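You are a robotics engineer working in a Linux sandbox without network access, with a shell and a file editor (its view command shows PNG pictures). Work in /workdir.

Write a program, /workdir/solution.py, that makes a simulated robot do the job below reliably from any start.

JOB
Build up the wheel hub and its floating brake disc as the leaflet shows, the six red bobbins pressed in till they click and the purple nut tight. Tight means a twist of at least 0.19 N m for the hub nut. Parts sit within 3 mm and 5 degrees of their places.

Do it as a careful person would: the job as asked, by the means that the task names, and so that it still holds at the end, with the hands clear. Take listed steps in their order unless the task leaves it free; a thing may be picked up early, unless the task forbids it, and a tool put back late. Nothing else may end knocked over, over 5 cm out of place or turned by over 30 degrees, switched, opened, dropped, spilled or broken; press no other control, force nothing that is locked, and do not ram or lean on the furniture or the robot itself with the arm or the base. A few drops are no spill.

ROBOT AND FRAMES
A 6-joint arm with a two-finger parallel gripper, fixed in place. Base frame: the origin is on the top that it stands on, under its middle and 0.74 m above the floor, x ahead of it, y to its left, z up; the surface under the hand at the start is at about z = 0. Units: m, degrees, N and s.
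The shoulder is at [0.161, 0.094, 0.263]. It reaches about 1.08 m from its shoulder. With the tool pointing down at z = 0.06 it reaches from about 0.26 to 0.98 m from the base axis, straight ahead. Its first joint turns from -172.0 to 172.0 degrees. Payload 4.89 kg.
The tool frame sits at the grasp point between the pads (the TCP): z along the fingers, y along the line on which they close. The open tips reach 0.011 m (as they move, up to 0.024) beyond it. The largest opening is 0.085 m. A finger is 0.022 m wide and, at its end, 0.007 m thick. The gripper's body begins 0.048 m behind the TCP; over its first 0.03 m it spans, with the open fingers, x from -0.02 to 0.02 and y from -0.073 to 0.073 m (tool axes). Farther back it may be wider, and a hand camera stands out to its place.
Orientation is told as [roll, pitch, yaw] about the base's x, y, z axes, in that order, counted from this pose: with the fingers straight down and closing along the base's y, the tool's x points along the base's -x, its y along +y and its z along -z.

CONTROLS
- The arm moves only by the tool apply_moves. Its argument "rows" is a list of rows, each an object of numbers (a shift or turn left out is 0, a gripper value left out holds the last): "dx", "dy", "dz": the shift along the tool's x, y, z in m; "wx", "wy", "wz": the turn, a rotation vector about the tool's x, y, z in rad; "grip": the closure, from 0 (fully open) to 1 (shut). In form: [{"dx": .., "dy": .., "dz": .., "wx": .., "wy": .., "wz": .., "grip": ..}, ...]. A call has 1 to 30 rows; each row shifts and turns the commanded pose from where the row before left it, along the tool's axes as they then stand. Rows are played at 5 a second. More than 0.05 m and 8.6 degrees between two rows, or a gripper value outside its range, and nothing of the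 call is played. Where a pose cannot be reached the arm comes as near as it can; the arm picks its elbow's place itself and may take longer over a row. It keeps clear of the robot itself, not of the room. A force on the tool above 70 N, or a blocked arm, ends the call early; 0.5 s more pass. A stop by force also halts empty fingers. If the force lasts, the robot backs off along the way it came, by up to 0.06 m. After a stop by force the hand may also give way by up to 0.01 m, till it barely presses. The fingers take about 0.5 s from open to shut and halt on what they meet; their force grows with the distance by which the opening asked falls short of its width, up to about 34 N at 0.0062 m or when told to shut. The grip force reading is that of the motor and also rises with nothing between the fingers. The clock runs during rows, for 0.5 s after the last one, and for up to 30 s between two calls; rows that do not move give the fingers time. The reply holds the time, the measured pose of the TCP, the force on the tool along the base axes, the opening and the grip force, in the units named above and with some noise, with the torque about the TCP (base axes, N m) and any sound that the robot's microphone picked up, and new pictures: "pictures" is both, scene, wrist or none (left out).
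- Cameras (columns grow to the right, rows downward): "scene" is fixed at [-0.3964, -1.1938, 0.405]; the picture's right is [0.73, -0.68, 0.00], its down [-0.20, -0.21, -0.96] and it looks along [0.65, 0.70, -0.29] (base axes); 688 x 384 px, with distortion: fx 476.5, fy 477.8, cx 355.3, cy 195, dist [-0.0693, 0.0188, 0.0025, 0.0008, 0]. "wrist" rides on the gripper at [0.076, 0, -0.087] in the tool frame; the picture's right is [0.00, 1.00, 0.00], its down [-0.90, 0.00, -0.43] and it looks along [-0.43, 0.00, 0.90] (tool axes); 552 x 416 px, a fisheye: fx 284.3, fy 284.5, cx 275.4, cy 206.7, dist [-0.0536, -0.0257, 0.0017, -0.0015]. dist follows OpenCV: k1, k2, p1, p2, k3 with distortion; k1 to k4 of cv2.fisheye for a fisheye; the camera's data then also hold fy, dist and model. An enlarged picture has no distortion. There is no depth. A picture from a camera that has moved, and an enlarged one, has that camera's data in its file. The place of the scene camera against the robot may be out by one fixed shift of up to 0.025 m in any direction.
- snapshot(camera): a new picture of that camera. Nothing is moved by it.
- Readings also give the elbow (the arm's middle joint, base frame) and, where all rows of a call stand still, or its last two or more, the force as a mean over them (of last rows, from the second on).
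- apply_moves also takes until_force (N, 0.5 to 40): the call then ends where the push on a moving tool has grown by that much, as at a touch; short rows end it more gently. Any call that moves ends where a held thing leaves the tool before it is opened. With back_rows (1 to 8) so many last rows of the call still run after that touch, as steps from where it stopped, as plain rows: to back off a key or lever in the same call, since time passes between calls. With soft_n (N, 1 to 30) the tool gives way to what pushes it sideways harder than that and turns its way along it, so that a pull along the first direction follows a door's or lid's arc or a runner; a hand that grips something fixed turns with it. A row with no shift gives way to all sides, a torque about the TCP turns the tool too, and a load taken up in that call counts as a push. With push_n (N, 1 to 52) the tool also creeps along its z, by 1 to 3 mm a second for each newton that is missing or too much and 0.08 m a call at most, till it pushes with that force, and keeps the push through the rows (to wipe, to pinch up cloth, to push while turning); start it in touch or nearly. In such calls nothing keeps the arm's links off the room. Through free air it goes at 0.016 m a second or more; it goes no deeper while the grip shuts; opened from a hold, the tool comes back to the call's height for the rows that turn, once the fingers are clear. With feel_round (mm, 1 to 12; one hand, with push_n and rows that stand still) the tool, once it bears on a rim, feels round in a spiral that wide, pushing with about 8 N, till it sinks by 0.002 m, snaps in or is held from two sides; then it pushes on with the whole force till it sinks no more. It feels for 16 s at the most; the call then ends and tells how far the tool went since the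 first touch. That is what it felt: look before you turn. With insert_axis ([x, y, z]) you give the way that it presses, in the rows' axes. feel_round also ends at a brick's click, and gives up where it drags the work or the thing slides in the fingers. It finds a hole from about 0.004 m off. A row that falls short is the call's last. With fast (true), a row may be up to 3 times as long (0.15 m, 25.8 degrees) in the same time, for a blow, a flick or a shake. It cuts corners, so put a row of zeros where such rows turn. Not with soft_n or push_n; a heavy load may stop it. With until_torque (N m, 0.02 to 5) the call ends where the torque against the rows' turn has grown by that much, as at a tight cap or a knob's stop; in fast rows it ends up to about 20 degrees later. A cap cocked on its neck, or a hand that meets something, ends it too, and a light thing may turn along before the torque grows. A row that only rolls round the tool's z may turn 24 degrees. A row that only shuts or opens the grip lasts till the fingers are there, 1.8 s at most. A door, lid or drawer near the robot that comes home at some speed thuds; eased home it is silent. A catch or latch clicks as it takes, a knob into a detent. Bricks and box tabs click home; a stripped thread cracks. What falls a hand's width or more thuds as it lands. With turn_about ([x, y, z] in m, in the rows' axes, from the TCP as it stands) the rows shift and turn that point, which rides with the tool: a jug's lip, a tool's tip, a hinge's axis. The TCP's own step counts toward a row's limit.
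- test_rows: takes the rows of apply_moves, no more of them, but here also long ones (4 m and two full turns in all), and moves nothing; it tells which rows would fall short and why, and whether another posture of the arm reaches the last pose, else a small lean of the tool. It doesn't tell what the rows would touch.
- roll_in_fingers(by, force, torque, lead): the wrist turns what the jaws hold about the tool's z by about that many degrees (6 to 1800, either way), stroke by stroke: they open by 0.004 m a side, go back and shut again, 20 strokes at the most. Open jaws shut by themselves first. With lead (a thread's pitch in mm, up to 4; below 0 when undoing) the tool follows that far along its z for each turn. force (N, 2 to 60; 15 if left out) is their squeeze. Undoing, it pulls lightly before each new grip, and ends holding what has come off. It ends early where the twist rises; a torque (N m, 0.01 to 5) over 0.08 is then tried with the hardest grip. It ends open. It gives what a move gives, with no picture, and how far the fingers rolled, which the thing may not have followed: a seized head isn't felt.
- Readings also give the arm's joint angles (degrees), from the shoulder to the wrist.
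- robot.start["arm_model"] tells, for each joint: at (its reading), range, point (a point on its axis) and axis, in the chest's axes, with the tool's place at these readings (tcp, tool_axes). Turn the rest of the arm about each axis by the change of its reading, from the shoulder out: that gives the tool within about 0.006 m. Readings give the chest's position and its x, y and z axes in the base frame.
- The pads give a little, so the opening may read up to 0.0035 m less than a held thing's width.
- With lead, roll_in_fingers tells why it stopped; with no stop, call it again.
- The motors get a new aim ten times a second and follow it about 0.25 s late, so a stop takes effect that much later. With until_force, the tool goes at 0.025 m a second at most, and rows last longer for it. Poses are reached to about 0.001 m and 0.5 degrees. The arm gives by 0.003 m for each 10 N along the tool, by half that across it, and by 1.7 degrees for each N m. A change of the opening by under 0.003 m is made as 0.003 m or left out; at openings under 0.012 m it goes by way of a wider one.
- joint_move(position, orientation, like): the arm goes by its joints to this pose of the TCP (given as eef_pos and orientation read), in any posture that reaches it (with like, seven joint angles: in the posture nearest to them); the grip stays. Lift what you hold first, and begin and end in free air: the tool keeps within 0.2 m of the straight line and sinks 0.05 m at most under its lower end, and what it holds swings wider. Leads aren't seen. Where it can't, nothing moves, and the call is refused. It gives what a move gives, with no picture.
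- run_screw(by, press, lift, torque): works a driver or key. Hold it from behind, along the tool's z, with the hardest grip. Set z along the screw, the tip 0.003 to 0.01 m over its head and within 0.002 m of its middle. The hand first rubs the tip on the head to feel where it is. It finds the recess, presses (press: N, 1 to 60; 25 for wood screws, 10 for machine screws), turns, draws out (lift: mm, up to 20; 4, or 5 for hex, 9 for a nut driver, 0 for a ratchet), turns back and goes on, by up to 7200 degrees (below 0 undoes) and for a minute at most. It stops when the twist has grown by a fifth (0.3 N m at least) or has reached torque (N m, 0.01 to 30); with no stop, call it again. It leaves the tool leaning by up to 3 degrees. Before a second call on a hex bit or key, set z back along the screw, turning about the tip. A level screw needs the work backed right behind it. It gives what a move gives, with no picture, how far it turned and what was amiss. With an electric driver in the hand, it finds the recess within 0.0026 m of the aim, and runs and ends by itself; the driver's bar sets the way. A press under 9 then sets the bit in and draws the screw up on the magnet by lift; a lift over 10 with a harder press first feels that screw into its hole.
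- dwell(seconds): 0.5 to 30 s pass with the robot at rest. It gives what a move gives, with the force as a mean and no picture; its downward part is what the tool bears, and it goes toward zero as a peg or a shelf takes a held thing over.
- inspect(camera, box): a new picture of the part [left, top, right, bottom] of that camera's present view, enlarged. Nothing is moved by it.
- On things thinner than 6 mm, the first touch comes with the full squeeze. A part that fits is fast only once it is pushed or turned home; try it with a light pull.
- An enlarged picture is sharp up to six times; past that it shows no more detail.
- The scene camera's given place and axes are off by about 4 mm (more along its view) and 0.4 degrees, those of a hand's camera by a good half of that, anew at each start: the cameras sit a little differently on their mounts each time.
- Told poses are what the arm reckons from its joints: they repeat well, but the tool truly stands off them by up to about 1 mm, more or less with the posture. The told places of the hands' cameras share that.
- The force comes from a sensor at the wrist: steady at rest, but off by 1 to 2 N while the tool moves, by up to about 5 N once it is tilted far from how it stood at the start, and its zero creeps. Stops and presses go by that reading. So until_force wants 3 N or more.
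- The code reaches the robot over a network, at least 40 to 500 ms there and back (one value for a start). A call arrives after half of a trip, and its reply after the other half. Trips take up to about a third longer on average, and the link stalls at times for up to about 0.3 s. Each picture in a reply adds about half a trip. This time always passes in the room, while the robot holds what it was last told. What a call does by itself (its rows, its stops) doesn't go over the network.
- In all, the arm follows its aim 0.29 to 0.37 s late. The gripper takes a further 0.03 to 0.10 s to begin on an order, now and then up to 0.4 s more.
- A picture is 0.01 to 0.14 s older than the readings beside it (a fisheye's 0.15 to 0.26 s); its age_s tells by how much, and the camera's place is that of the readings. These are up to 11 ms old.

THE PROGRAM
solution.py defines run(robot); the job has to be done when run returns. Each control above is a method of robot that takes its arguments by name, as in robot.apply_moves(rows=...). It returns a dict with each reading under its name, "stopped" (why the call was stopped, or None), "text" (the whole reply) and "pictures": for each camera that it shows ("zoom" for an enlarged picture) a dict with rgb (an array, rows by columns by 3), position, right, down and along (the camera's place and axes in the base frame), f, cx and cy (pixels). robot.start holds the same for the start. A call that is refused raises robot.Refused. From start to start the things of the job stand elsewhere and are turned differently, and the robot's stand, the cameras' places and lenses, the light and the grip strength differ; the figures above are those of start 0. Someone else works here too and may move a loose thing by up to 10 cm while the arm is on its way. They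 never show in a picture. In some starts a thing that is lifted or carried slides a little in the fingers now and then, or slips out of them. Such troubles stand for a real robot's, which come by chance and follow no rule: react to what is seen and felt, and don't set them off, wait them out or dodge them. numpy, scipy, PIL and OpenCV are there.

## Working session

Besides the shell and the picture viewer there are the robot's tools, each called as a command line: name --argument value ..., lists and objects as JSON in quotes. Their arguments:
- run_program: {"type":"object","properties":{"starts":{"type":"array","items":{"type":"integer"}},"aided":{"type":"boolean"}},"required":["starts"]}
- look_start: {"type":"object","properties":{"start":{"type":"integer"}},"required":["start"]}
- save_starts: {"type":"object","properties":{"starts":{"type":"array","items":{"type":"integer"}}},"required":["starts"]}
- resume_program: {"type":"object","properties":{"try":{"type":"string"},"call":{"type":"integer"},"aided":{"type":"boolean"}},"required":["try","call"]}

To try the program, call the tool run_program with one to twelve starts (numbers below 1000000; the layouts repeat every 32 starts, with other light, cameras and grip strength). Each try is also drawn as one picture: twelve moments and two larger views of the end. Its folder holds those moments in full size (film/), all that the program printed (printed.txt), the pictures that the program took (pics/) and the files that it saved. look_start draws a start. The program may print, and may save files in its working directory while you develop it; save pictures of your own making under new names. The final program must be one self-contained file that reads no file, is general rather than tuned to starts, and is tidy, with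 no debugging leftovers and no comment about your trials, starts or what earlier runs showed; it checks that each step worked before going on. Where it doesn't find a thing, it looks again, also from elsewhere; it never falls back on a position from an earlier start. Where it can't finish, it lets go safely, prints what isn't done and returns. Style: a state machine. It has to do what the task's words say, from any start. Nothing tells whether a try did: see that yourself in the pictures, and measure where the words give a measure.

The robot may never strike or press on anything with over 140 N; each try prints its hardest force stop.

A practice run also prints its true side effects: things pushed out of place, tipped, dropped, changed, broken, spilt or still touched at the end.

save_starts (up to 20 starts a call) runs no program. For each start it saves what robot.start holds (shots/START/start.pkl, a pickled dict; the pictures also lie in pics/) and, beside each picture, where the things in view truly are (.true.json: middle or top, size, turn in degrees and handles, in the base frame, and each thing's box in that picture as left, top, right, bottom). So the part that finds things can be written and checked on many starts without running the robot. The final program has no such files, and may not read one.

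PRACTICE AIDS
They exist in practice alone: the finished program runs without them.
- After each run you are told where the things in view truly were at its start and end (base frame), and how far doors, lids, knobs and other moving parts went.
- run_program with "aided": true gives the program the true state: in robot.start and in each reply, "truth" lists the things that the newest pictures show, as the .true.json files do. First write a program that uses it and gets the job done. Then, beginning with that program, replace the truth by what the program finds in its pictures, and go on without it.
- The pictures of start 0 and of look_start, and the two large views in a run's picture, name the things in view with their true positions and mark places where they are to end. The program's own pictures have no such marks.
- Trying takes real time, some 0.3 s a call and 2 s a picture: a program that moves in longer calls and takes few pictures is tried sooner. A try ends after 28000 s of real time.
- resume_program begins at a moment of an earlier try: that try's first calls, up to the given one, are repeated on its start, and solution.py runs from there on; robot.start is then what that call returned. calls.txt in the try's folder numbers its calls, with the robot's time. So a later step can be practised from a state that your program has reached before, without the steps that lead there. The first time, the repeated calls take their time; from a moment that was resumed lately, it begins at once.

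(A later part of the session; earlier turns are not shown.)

View /workdir/my/layouts.png

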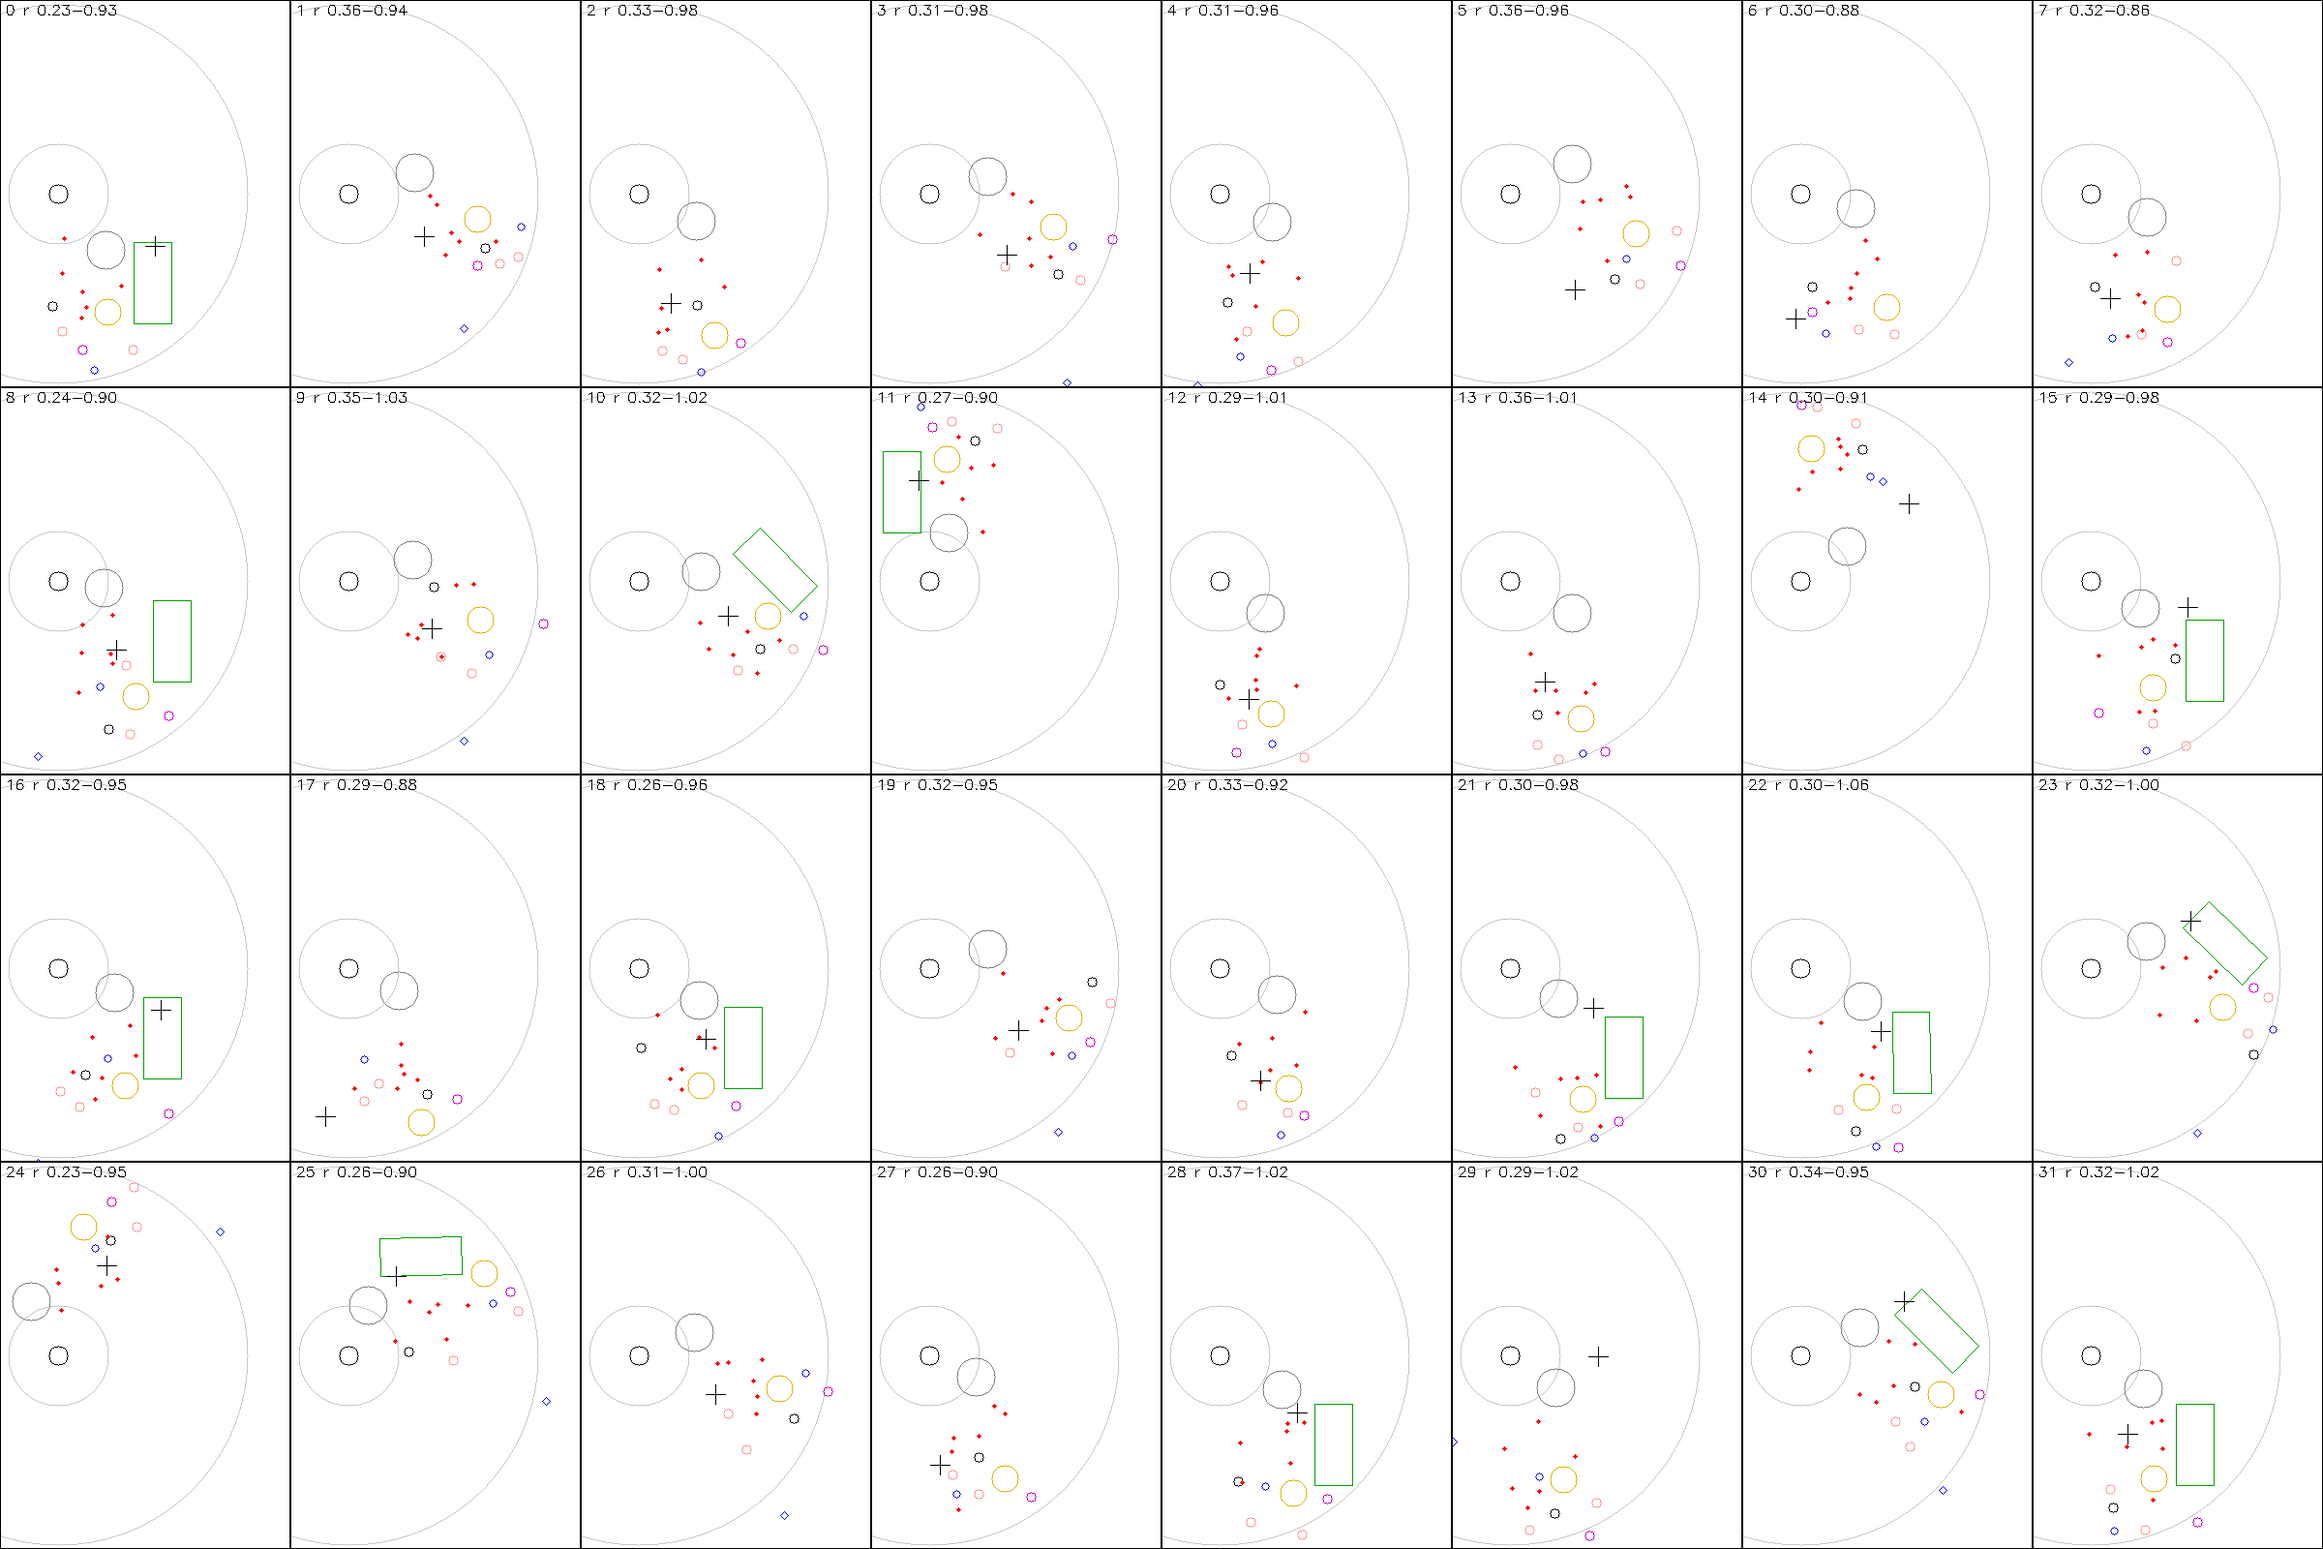

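look_start --start 14

```text
time: 0.0
eef_pos: [0.5634, 0.3951, 0.3369]
orientation: [0.0, 0.0, 0.1]
contact_force: [0.0, 0.0, 0.0]
moment: [0.0, 0.0, 0.0]
opening: 0.0853
grasp_force: 0.1
joint angles: [25.9, 19.8, 0.0, 82.6, 102.4, 90.0, 25.9]
elbow: [0.1849, 0.0689, 0.6631]
chest position: [-0.0016, 0.0002, 0.2631]
chest axes: [[1.0, 0.0009, 0.0], [-0.0009, 1.0, 0.0], [0.0, 0.0, 1.0]]
pictures: runs/003_start14/pics/000_scene.png, runs/003_start14/pics/000_wrist.png
```

```bash
cd /workdir; cat > my/base.py <<'E'
import numpy as np, cv2, pickle, json
from scipy.spatial.transform import Rotation as Rot
R0=np.diag([-1.,1.,-1.])
def rot_of(o): return Rot.from_euler('xyz',o,degrees=True).as_matrix()@R0
def down(yaw): return rot_of([0,0,yaw])
class Arm:
    def __init__(s,robot):
        s.r=robot; s.last=robot.start
        s.p=np.array(robot.start['eef_pos']); s.R=rot_of(robot.start['orientation'])
    def rows(s,p,R,step=0.045,turn=8.0,grip=None):
        d=np.asarray(p,float)-s.p; w=Rot.from_matrix(s.R.T@R).as_rotvec()
        n=max(1,int(np.ceil(max(np.linalg.norm(d)/step,np.degrees(np.linalg.norm(w))/turn))))
        out=[];Rc=s.R
        for i in range(n):
            t=Rc.T@d/n
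            row=dict(dx=t[0],dy=t[1],dz=t[2],wx=w[0]/n,wy=w[1]/n,wz=w[2]/n)
            if grip is not None: row['grip']=grip
            out.append({k:float(v) for k,v in row.items()}); Rc=Rc@Rot.from_rotvec(w/n).as_matrix()
        return out
    def go(s,p,R=None,step=0.045,turn=8.0,grip=None,**kw):
        R=s.R if R is None else R
        rows=s.rows(p,R,step,turn,grip)
        for i in range(0,len(rows),30):
            s.last=s.r.apply_moves(rows=rows[i:i+30],**kw)
            if s.last['stopped']: break
        if s.last['stopped']:
            s.p=np.array(s.last['eef_pos']); s.R=rot_of(s.last['orientation'])
        else: s.p=np.array(p,float); s.R=R
        return s.last
    def grip(s,g):
        s.last=s.r.apply_moves(rows=[{'grip':g}]); return s.last
E
cat my/base.py > solution.py; cat >> solution.py <<'E'
def run(robot):
    a=Arm(robot)
    print(robot.start.get('truth'))
    z=robot.inspect(camera='scene',box=[335,100,515,260])
    print(z['text']); print({k:v for k,v in z['pictures']['zoom'].items() if k!='rgb'},z['pictures']['zoom']['rgb'].shape)
    r=a.go([0.30,-0.46,0.38]); print(r['text'])
    r=a.go([0.34,-0.46,0.20],rot_of([0,-35,0]),pictures='both'); print(r['text'])
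    for box in ([100,0,280,130],[270,0,450,130],[100,110,280,240],[270,110,450,240]):
        z=robot.inspect(camera='wrist',box=box)
        print(z['text']); print({k:v for k,v in z['pictures']['zoom'].items() if k!='rgb'},z['pictures']['zoom']['rgb'].shape)
    r=a.go([0.34,-0.46,0.13],rot_of([0,-35,0]),pictures='wrist'); print(r['text'])
    for box in ([100,0,280,130],[270,0,450,130],[100,110,280,240],[270,110,450,240]):
        z=robot.inspect(camera='wrist',box=box)
    r=a.go([0.24,-0.46,0.20],rot_of([0,0,0]),pictures='wrist'); print(r['text'])
E
```

```text
(no output)
```

run_program --starts '[0]' --aided true

```text
start 0: the program ran to its end; ended at 8 s after 13 calls; force stops 0; side effects: none; picture: runs/004_start0/film.png
truly, at the start (base frame, m): disc carrier middle [0.257, -0.612, 0.01], turned -72.0 degrees; floating brake disc middle [0.248, -0.293, 0.024], turned -73.0 degrees; toothed ring middle [-0.027, -0.582, 0.005], turned 69.0 degrees; wheel bearing middle [0.388, -0.808, 0.005], turned 41.0 degrees; bearing spacer middle [0.188, -0.911, 0.008], turned 169.0 degrees; wheel bearing middle [0.024, -0.714, 0.005], turned -151.0 degrees; disc bobbin middle [0.128, -0.507, 0.01], turned 147.0 degrees; disc bobbin middle [0.146, -0.589, 0.01], turned 12.0 degrees; disc bobbin middle [0.329, -0.478, 0.01], turned 77.0 degrees; disc bobbin middle [0.12, -0.64, 0.01], turned -86.0 degrees; disc bobbin middle [0.031, -0.23, 0.01], turned -100.0 degrees; disc bobbin middle [0.024, -0.412, 0.01], turned -24.0 degrees; hub nut middle [0.127, -0.805, 0.006], turned -169.0 degrees; leaflet middle [0.489, -0.46, 0.133], turned -90.0 degrees; disc rest middle [0.248, -0.293, 0.011], turned -81.0 degrees
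truly, at the end (base frame, m): disc carrier middle [0.257, -0.612, 0.01], turned -72.0 degrees; floating brake disc middle [0.248, -0.293, 0.024], turned -73.0 degrees; toothed ring middle [-0.027, -0.582, 0.005], turned 69.0 degrees; wheel bearing middle [0.388, -0.808, 0.005], turned 41.0 degrees; bearing spacer middle [0.188, -0.911, 0.008], turned 169.0 degrees; wheel bearing middle [0.024, -0.714, 0.005], turned -151.0 degrees; disc bobbin middle [0.128, -0.507, 0.01], turned 147.0 degrees; disc bobbin middle [0.146, -0.589, 0.01], turned 12.0 degrees; disc bobbin middle [0.329, -0.478, 0.01], turned 77.0 degrees; disc bobbin middle [0.12, -0.64, 0.01], turned -86.0 degrees; disc bobbin middle [0.031, -0.23, 0.01], turned -100.0 degrees; disc bobbin middle [0.024, -0.412, 0.01], turned -24.0 degrees; hub nut middle [0.127, -0.805, 0.006], turned -169.0 degrees; bobbin board middle [0.08, -0.46, 0.009], turned -90.0 degrees; disc rest middle [0.248, -0.293, 0.011], turned -81.0 degrees; leaflet middle [0.489, -0.46, 0.133], turned -90.0 degrees
, 1.0, 0.0], [0.0, 0.0, 1.0]]
time: 3.9
eef_pos: [0.3403, -0.4597, 0.1997]
orientation: [0.1, -35.1, -0.2]
contact_force: [-0.2, -0.8, 1.0]
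moment: [0.05, 0.01, 0.08]
opening: 0.0851
grasp_force: 0.1
joint angles: [-89.1, 12.1, 0.0, 123.9, 136.7, 54.9, -88.8]
elbow: [0.0679, -0.0888, 0.679]
joints allow a turn about the tool's z of: [260.0, -80.0]
chest position: [-0.0001, 0.0001, 0.2627]
chest axes: [[1.0, 0.0, 0.0], [0.0, 1.0, 0.0], [0.0, 0.0, 1.0]]
1.70 times; it has an f, cx and cy of its own
{'position': array([ 0.2273, -0.46  ,  0.2274]), 'right': array([ 0.0029,  1.    , -0.    ]), 'down': array([ 0.4893, -0.0014,  0.8721]), 'along': array([ 0.8721, -0.0025, -0.4893]), 'f': 483.6, 'cx': 541.5, 'cy': 661.9, 'age_s': 0.229} (552, 552, 3)
1.71 times; it has an f, cx and cy of its own
{'position': array([ 0.2273, -0.46  ,  0.2274]), 'right': array([ 3.2e-03,  1.0e+00, -2.0e-04]), 'down': array([ 0.4891, -0.0014,  0.8723]), 'along': array([ 0.8722, -0.0028, -0.4891]), 'f': 486.4, 'cx': 11.9, 'cy': 662.7, 'age_s': 0.239} (552, 552, 3)
2.42 times; it has an f, cx and cy of its own
{'position': array([ 0.2273, -0.46  ,  0.2274]), 'right': array([ 3.3e-03,  1.0e+00, -2.0e-04]), 'down': array([ 0.489 , -0.0014,  0.8723]), 'along': array([ 0.8723, -0.0029, -0.489 ]), 'f': 688.6, 'cx': 540.0, 'cy': 376.5, 'age_s': 0.229} (552, 552, 3)
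2.43 times; it has an f, cx and cy of its own
{'position': array([ 0.2273, -0.4599,  0.2274]), 'right': array([ 3.4e-03,  1.0e+00, -2.0e-04]), 'down': array([ 0.4889, -0.0015,  0.8723]), 'along': array([ 0.8723, -0.003 , -0.4889]), 'f': 690.8, 'cx': 13.4, 'cy': 376.5, 'age_s': 0.219} (552, 552, 3)
time: 5.5
eef_pos: [0.3402, -0.4604, 0.13]
orientation: [0.0, -35.2, -0.2]
contact_force: [-0.2, -0.5, 0.7]
moment: [0.01, -0.01, 0.05]
opening: 0.0851
grasp_force: 0.0
joint angles: [-89.2, 21.3, 0.0, 126.7, 148.7, 54.8, -88.8]
elbow: [0.0691, -0.1538, 0.6589]
joints allow a turn about the tool's z of: [260.0, -80.0]
chest position: [-0.0001, 0.0001, 0.2627]
chest axes: [[1.0, 0.0, 0.0], [0.0, 1.0, 0.0], [0.0, 0.0, 1.0]]
time: 7.6
eef_pos: [0.2404, -0.46, 0.1993]
orientation: [0.0, -0.2, -0.1]
contact_force: [0.2, 0.0, -0.4]
moment: [0.01, 0.04, -0.02]
opening: 0.0851
grasp_force: 0.2
joint angles: [-84.4, 9.0, 0.0, 119.0, 128.0, 89.8, -84.3]
elbow: [0.0731, -0.0651, 0.6829]
joints allow a turn about the tool's z of: [260.0, -90.0]
chest position: [-0.0001, 0.0001, 0.2627]
chest axes: [[1.0, 0.0, 0.0], [0.0, 1.0, 0.0], [0.0, 0.0, 1.0]]
```

```bash
cd /workdir; ls runs/004_start0 runs/004_start0/pics; head -c 3000 runs/004_start0/printed.txt | tail -c 1200; cat runs/004_start0/calls.txt
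```

```text
runs/004_start0:
calls.txt
film
film.png
pics
printed.txt
solution.py

runs/004_start0/pics:
000_scene.json
000_scene.png
000_wrist.json
000_wrist.png
001_zoom.json
001_zoom.png
003_scene.json
003_scene.png
003_wrist.json
003_wrist.png
004_zoom.json
004_zoom.png
005_zoom.json
005_zoom.png
006_zoom.json
006_zoom.png
007_zoom.json
007_zoom.png
008_wrist.json
008_wrist.png
009_zoom.json
009_zoom.png
010_zoom.json
010_zoom.png
011_zoom.json
011_zoom.png
012_zoom.json
012_zoom.png
013_wrist.json
013_wrist.png
.0, 'tilt': 0, 'foot_top_z': [0.0, 0.012]}, {'name': 'leaflet', 'centre': [0.489, -0.46, 0.133], 'size': [0.42, 0.193, 0.265], 'yaw': -90.0, 'tilt': 0, 'foot_top_z': [0.0, 0.265]}, {'name': 'disc rest', 'centre': [0.248, -0.293, 0.011], 'size': [0.106, 0.19, 0.022], 'yaw': -81.0, 'tilt': 0, 'foot_top_z': [0.0, 0.022]}]
2.37 times; it has an f, cx and cy of its own
{'position': array([-0.3964, -1.1938,  0.405 ]), 'right': array([ 0.73  , -0.6835,  0.    ]), 'down': array([-0.1993, -0.2129, -0.9565]), 'along': array([ 0.6538,  0.6982, -0.2917]), 'f': 1130.3, 'cx': 176.7, 'cy': 227.5, 'age_s': 0.028} (382, 688, 3)
time: 2.2
eef_pos: [0.2994, -0.4598, 0.3797]
orientation: [0.1, -0.1, 0.0]
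contact_force: [0.0, 0.4, -0.2]
moment: [-0.06, 0.02, 0.0]
opening: 0.0851
grasp_force: 0.1
joint angles: [-77.5, 2.0, 0.0, 97.7, 99.6, 89.8, -77.5]
elbow: [0.0699, -0.013, 0.688]
joints allow a turn about the tool's z of: [250.0, -90.0]
chest position: [-0.0001, 0.0001, 0.2627]
chest axes: [[1.0, -0.0001, 0.0], [0.0001, 1.0, 0.0], [0.0, 0.0, 1.0]]
time: 3.9
eef_pos: [0.3403, -0.4597, 0.1997]
orientation: [0.1, -35.1, -0.2]
contact_force: [-0.2, -0.8, 1.0]
moment: [0.05, 0.01, 0.08]
opening: 0.0851
gr1 0.0 s inspect
2 2.2 s apply_moves
3 3.9 s apply_moves
4 4.0 s inspect
5 4.2 s inspect
6 4.2 s inspect
7 4.3 s inspect
8 5.5 s apply_moves
9 5.6 s inspect
10 5.7 s inspect
11 5.8 s inspect
12 5.9 s inspect
13 7.6 s apply_moves
```

View /workdir/runs/004_start0/pics/003_wrist.png

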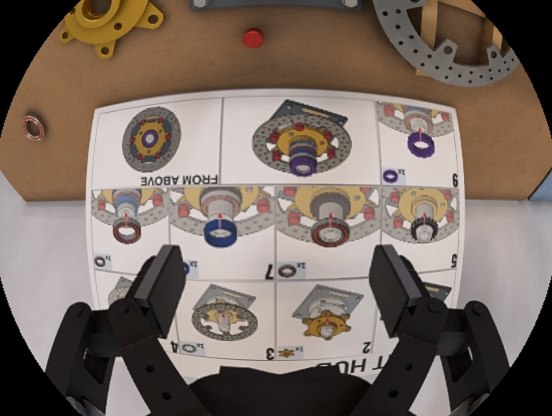

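```bash
cd /workdir; python3 -c "
import cv2,numpy as np
ims=[cv2.imread(f'runs/004_start0/pics/{i:03d}_zoom.png')[::-1,::-1] for i in (7,6,5,4,12,11,10,9)]
cv2.imwrite('my/a.png',np.vstack([np.hstack([ims[0],ims[1]]),np.hstack([ims[2],ims[3]])]))
cv2.imwrite('my/b.png',np.vstack([np.hstack([ims[4],ims[5]]),np.hstack([ims[6],ims[7]])]))
"
```

```text
(no output)
```

View /workdir/my/a.png

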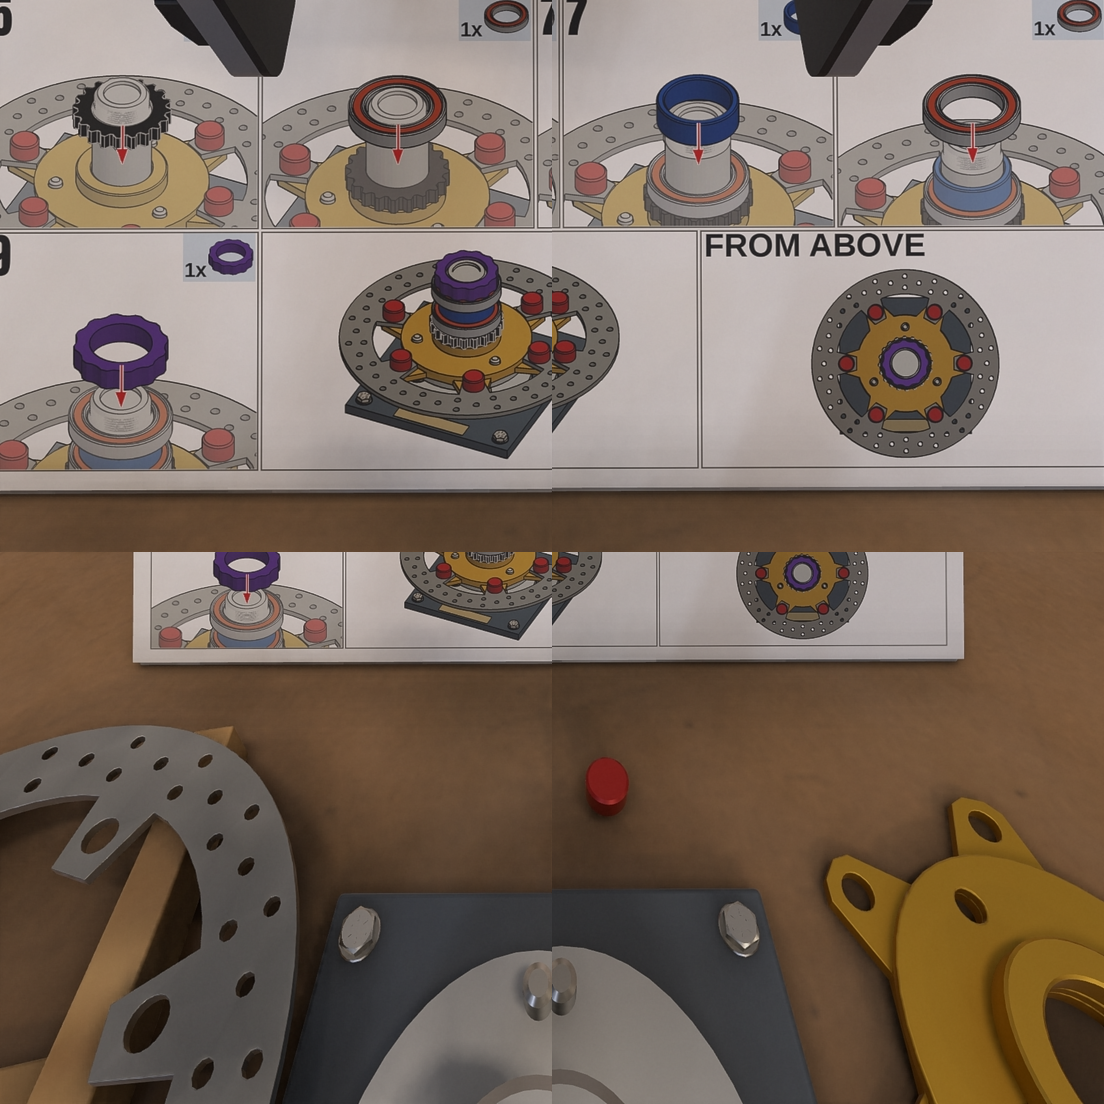

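View /workdir/runs/004_start0/pics/013_wrist.png

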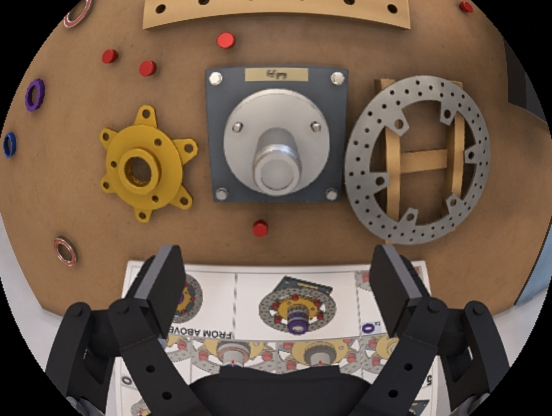

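```bash
cd /workdir; cat >> my/base.py <<'E'
CAM=np.array([0.076,0,-0.087]); CA=np.array([-0.4312,0,0.9023])
def aim(pt,dist,o):
    R=rot_of(o); c=np.array(pt)-R@CA*dist
    return c-R@CAM,R
def zoom(robot,w,c=(275,207)):
    return robot.inspect(camera='wrist',box=[int(c[0]-w/2),int(c[1]-w/2),int(c[0]+w/2),int(c[1]+w/2)])
E
cat my/base.py > solution.py; cat >> solution.py <<'E'
def run(robot):
    a=Arm(robot)
    r=a.go([0.30,-0.46,0.38])
    for y in (-0.36,-0.56):
        a.go(*aim([0.535,y,0.2],0.28,[0,-30,0])); zoom(robot,200)
    a.go([0.25,-0.46,0.25],down(0))
    a.go(*aim([0.24,-0.46,0.03],0.22,[0,25.5,0])); zoom(robot,200)
    a.go(*aim([0.257,-0.612,0.01],0.22,[0,25.5,0])); zoom(robot,200)
    a.go(*aim([0.248,-0.293,0.024],0.25,[0,25.5,0])); zoom(robot,230)
    a.go(*aim([0.08,-0.46,0.01],0.3,[0,25.5,0])); zoom(robot,260)
    for p in ([-0.027,-0.582,0.005],[0.024,-0.714,0.005],[0.127,-0.805,0.006],[0.188,-0.911,0.008],[0.12,-0.64,0.01]):
        a.go(*aim(p,0.17,[0,25.5,-90]) if 0 else aim(p,0.17,[0,0,-80])); z=zoom(robot,110); print(z['text'],a.last['text'])
    a.go([0.12,-0.64,0.15])
    a.go(*aim([0.12,-0.64,0.01],0.2,[0,-40,-80])); zoom(robot,60)
    a.go([0.12,-0.64,0.2],down(-30))
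    a.go(*aim([0.257,-0.612,0.01],0.25,[0,-35,0])); zoom(robot,170)
    a.go([0.18,-0.5,0.2],down(0))
    a.go(*aim([0.24,-0.46,0.05],0.25,[0,-35,0])); zoom(robot,170)
    a.go([0.18,-0.4,0.2],down(0))
    a.go(*aim([0.248,-0.293,0.024],0.3,[0,-25,0])); zoom(robot,200)
E
```

```text
(no output)
```

run_program --starts '[0]' --aided true

```text
start 0: the program ran to its end; ended at 39 s after 36 calls; force stops 0; side effects: none; picture: runs/005_start0/film.png
truly, at the start (base frame, m): disc carrier middle [0.257, -0.612, 0.01], turned -72.0 degrees; floating brake disc middle [0.248, -0.293, 0.024], turned -73.0 degrees; toothed ring middle [-0.027, -0.582, 0.005], turned 69.0 degrees; wheel bearing middle [0.388, -0.808, 0.005], turned 41.0 degrees; bearing spacer middle [0.188, -0.911, 0.008], turned 169.0 degrees; wheel bearing middle [0.024, -0.714, 0.005], turned -151.0 degrees; disc bobbin middle [0.128, -0.507, 0.01], turned 147.0 degrees; disc bobbin middle [0.146, -0.589, 0.01], turned 12.0 degrees; disc bobbin middle [0.329, -0.478, 0.01], turned 77.0 degrees; disc bobbin middle [0.12, -0.64, 0.01], turned -86.0 degrees; disc bobbin middle [0.031, -0.23, 0.01], turned -100.0 degrees; disc bobbin middle [0.024, -0.412, 0.01], turned -24.0 degrees; hub nut middle [0.127, -0.805, 0.006], turned -169.0 degrees; leaflet middle [0.489, -0.46, 0.133], turned -90.0 degrees; disc rest middle [0.248, -0.293, 0.011], turned -81.0 degrees
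truly, at the end (base frame, m): disc carrier middle [0.257, -0.612, 0.01], turned -72.0 degrees; floating brake disc middle [0.248, -0.293, 0.024], turned -73.0 degrees; toothed ring middle [-0.027, -0.582, 0.005], turned 69.0 degrees; wheel bearing middle [0.388, -0.808, 0.005], turned 41.0 degrees; bearing spacer middle [0.188, -0.911, 0.008], turned 169.0 degrees; wheel bearing middle [0.024, -0.714, 0.005], turned -151.0 degrees; disc bobbin middle [0.128, -0.507, 0.01], turned 147.0 degrees; disc bobbin middle [0.146, -0.589, 0.01], turned 12.0 degrees; disc bobbin middle [0.329, -0.478, 0.01], turned 77.0 degrees; disc bobbin middle [0.12, -0.64, 0.01], turned -86.0 degrees; disc bobbin middle [0.031, -0.23, 0.01], turned -100.0 degrees; disc bobbin middle [0.024, -0.412, 0.01], turned -24.0 degrees; hub nut middle [0.127, -0.805, 0.006], turned -169.0 degrees; disc rest middle [0.248, -0.293, 0.011], turned -81.0 degrees; bobbin board middle [0.08, -0.46, 0.009], turned -90.0 degrees; leaflet middle [0.489, -0.46, 0.133], turned -90.0 degrees
4.87 times; it has an f, cx and cy of its own time: 18.0
eef_pos: [-0.0264, -0.5842, 0.0713]
orientation: [0.2, 0.1, -80.1]
contact_force: [0.2, 0.1, -0.5]
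moment: [0.01, 0.04, -0.01]
opening: 0.0851
grasp_force: 0.0
joint angles: [-111.6, 32.9, 0.0, 108.4, 141.1, 89.8, -31.5]
elbow: [-0.019, -0.217, 0.62]
joints allow a turn about the tool's z of: [200.0, -140.0]
chest position: [-0.0001, 0.0001, 0.2627]
chest axes: [[1.0, -0.0001, 0.0], [0.0001, 1.0, 0.0], [0.0, 0.0, 1.0]]
4.87 times; it has an f, cx and cy of its own time: 19.6
eef_pos: [0.025, -0.7159, 0.0708]
orientation: [0.2, 0.3, -80.1]
contact_force: [-0.1, 0.3, 0.0]
moment: [-0.04, -0.04, -0.02]
opening: 0.0851
grasp_force: 0.0
joint angles: [-103.6, 45.3, 0.0, 84.0, 129.0, 89.9, -23.5]
elbow: [-0.0039, -0.295, 0.5621]
joints allow a turn about the tool's z of: [190.0, -150.0]
chest position: [-0.0001, 0.0001, 0.2627]
chest axes: [[1.0, 0.0, 0.0], [0.0, 1.0, 0.0], [0.0, 0.0, 1.0]]
4.87 times; it has an f, cx and cy of its own time: 21.3
eef_pos: [0.1282, -0.8069, 0.0735]
orientation: [0.1, 0.2, -80.1]
contact_force: [-0.5, -0.2, -0.2]
moment: [0.01, -0.07, 0.0]
opening: 0.0851
grasp_force: 0.1
joint angles: [-94.7, 56.2, 0.0, 61.7, 117.7, 89.9, -14.6]
elbow: [0.038, -0.3532, 0.499]
joints allow a turn about the tool's z of: [190.0, -160.0]
chest position: [-0.0001, 0.0001, 0.2627]
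chest axes: [[1.0, 0.0001, 0.0], [-0.0001, 1.0, 0.0], [0.0, 0.0, 1.0]]
4.87 times; it has an f, cx and cy of its own time: 22.8
eef_pos: [0.1891, -0.9127, 0.0753]
orientation: [0.2, 0.1, -80.1]
contact_force: [0.0, 0.0, -0.6]
moment: [0.0, 0.01, -0.01]
opening: 0.0851
grasp_force: 0.1
joint angles: [-90.4, 81.8, 0.0, 9.1, 90.7, 89.9, -10.3]
elbow: [0.0639, -0.4209, 0.3242]
joints allow a turn about the tool's z of: [180.0, -160.0]
chest position: [-0.0001, 0.0001, 0.2627]
chest axes: [[1.0, 0.0001, 0.0], [-0.0001, 1.0, 0.0], [0.0, 0.0, 1.0]]
4.87 times; it has an f, cx and cy of its own time: 25.1
eef_pos: [0.1205, -0.6419, 0.0769]
orientation: [0.2, -0.2, -80.0]
contact_force: [0.2, -0.1, -0.2]
moment: [0.03, 0.03, -0.01]
opening: 0.0851
grasp_force: 0.0
joint angles: [-96.7, 37.3, 0.0, 98.7, 136.1, 89.7, -16.7]
elbow: [0.037, -0.2571, 0.6011]
joints allow a turn about the tool's z of: [190.0, -150.0]
chest position: [-0.0001, 0.0001, 0.2627]
chest axes: [[1.0, 0.0, 0.0], [0.0, 1.0, 0.0], [0.0, 0.0, 1.0]]
```

```bash
cd /workdir; cat > my/mont.py <<'E'
import sys,cv2,numpy as np
def mont(files,out,cols=3,size=552,label=True):
    ims=[]
    for f in files:
        im=cv2.imread(f) if isinstance(f,str) else f
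        s=size/max(im.shape[:2]); im=cv2.resize(im,None,fx=s,fy=s,interpolation=cv2.INTER_AREA if s<1 else cv2.INTER_CUBIC)
        if label and isinstance(f,str): cv2.putText(im,'/'.join(f.split('/')[-3::2]),(4,14),0,.45,(0,255,0))
        ims.append(im)
    h=max(i.shape[0] for i in ims); w=max(i.shape[1] for i in ims)
    ims=[cv2.copyMakeBorder(i,0,h-i.shape[0],0,w-i.shape[1],0) for i in ims]
    while len(ims)%cols: ims.append(np.zeros_like(ims[0]))
    cv2.imwrite(out,np.vstack([np.hstack(ims[i:i+cols]) for i in range(0,len(ims),cols)]))
if __name__=='__main__':
    mont(sys.argv[4:],sys.argv[1],int(sys.argv[2]),int(sys.argv[3]))
E
ls runs/005_start0/pics/*zoom.png; F=(runs/005_start0/pics/*zoom.png); python3 my/mont.py my/a.png 3 552 ${F[@]:0:6};  python3 my/mont.py my/b.png 3 552 ${F[@]:6:9}
```

```text
runs/005_start0/pics/003_zoom.png
runs/005_start0/pics/006_zoom.png
runs/005_start0/pics/009_zoom.png
runs/005_start0/pics/012_zoom.png
runs/005_start0/pics/014_zoom.png
runs/005_start0/pics/016_zoom.png
runs/005_start0/pics/019_zoom.png
runs/005_start0/pics/021_zoom.png
runs/005_start0/pics/023_zoom.png
runs/005_start0/pics/025_zoom.png
runs/005_start0/pics/028_zoom.png
runs/005_start0/pics/031_zoom.png
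runs/005_start0/pics/035_zoom.png
runs/005_start0/pics/039_zoom.png
runs/005_start0/pics/042_zoom.png
```

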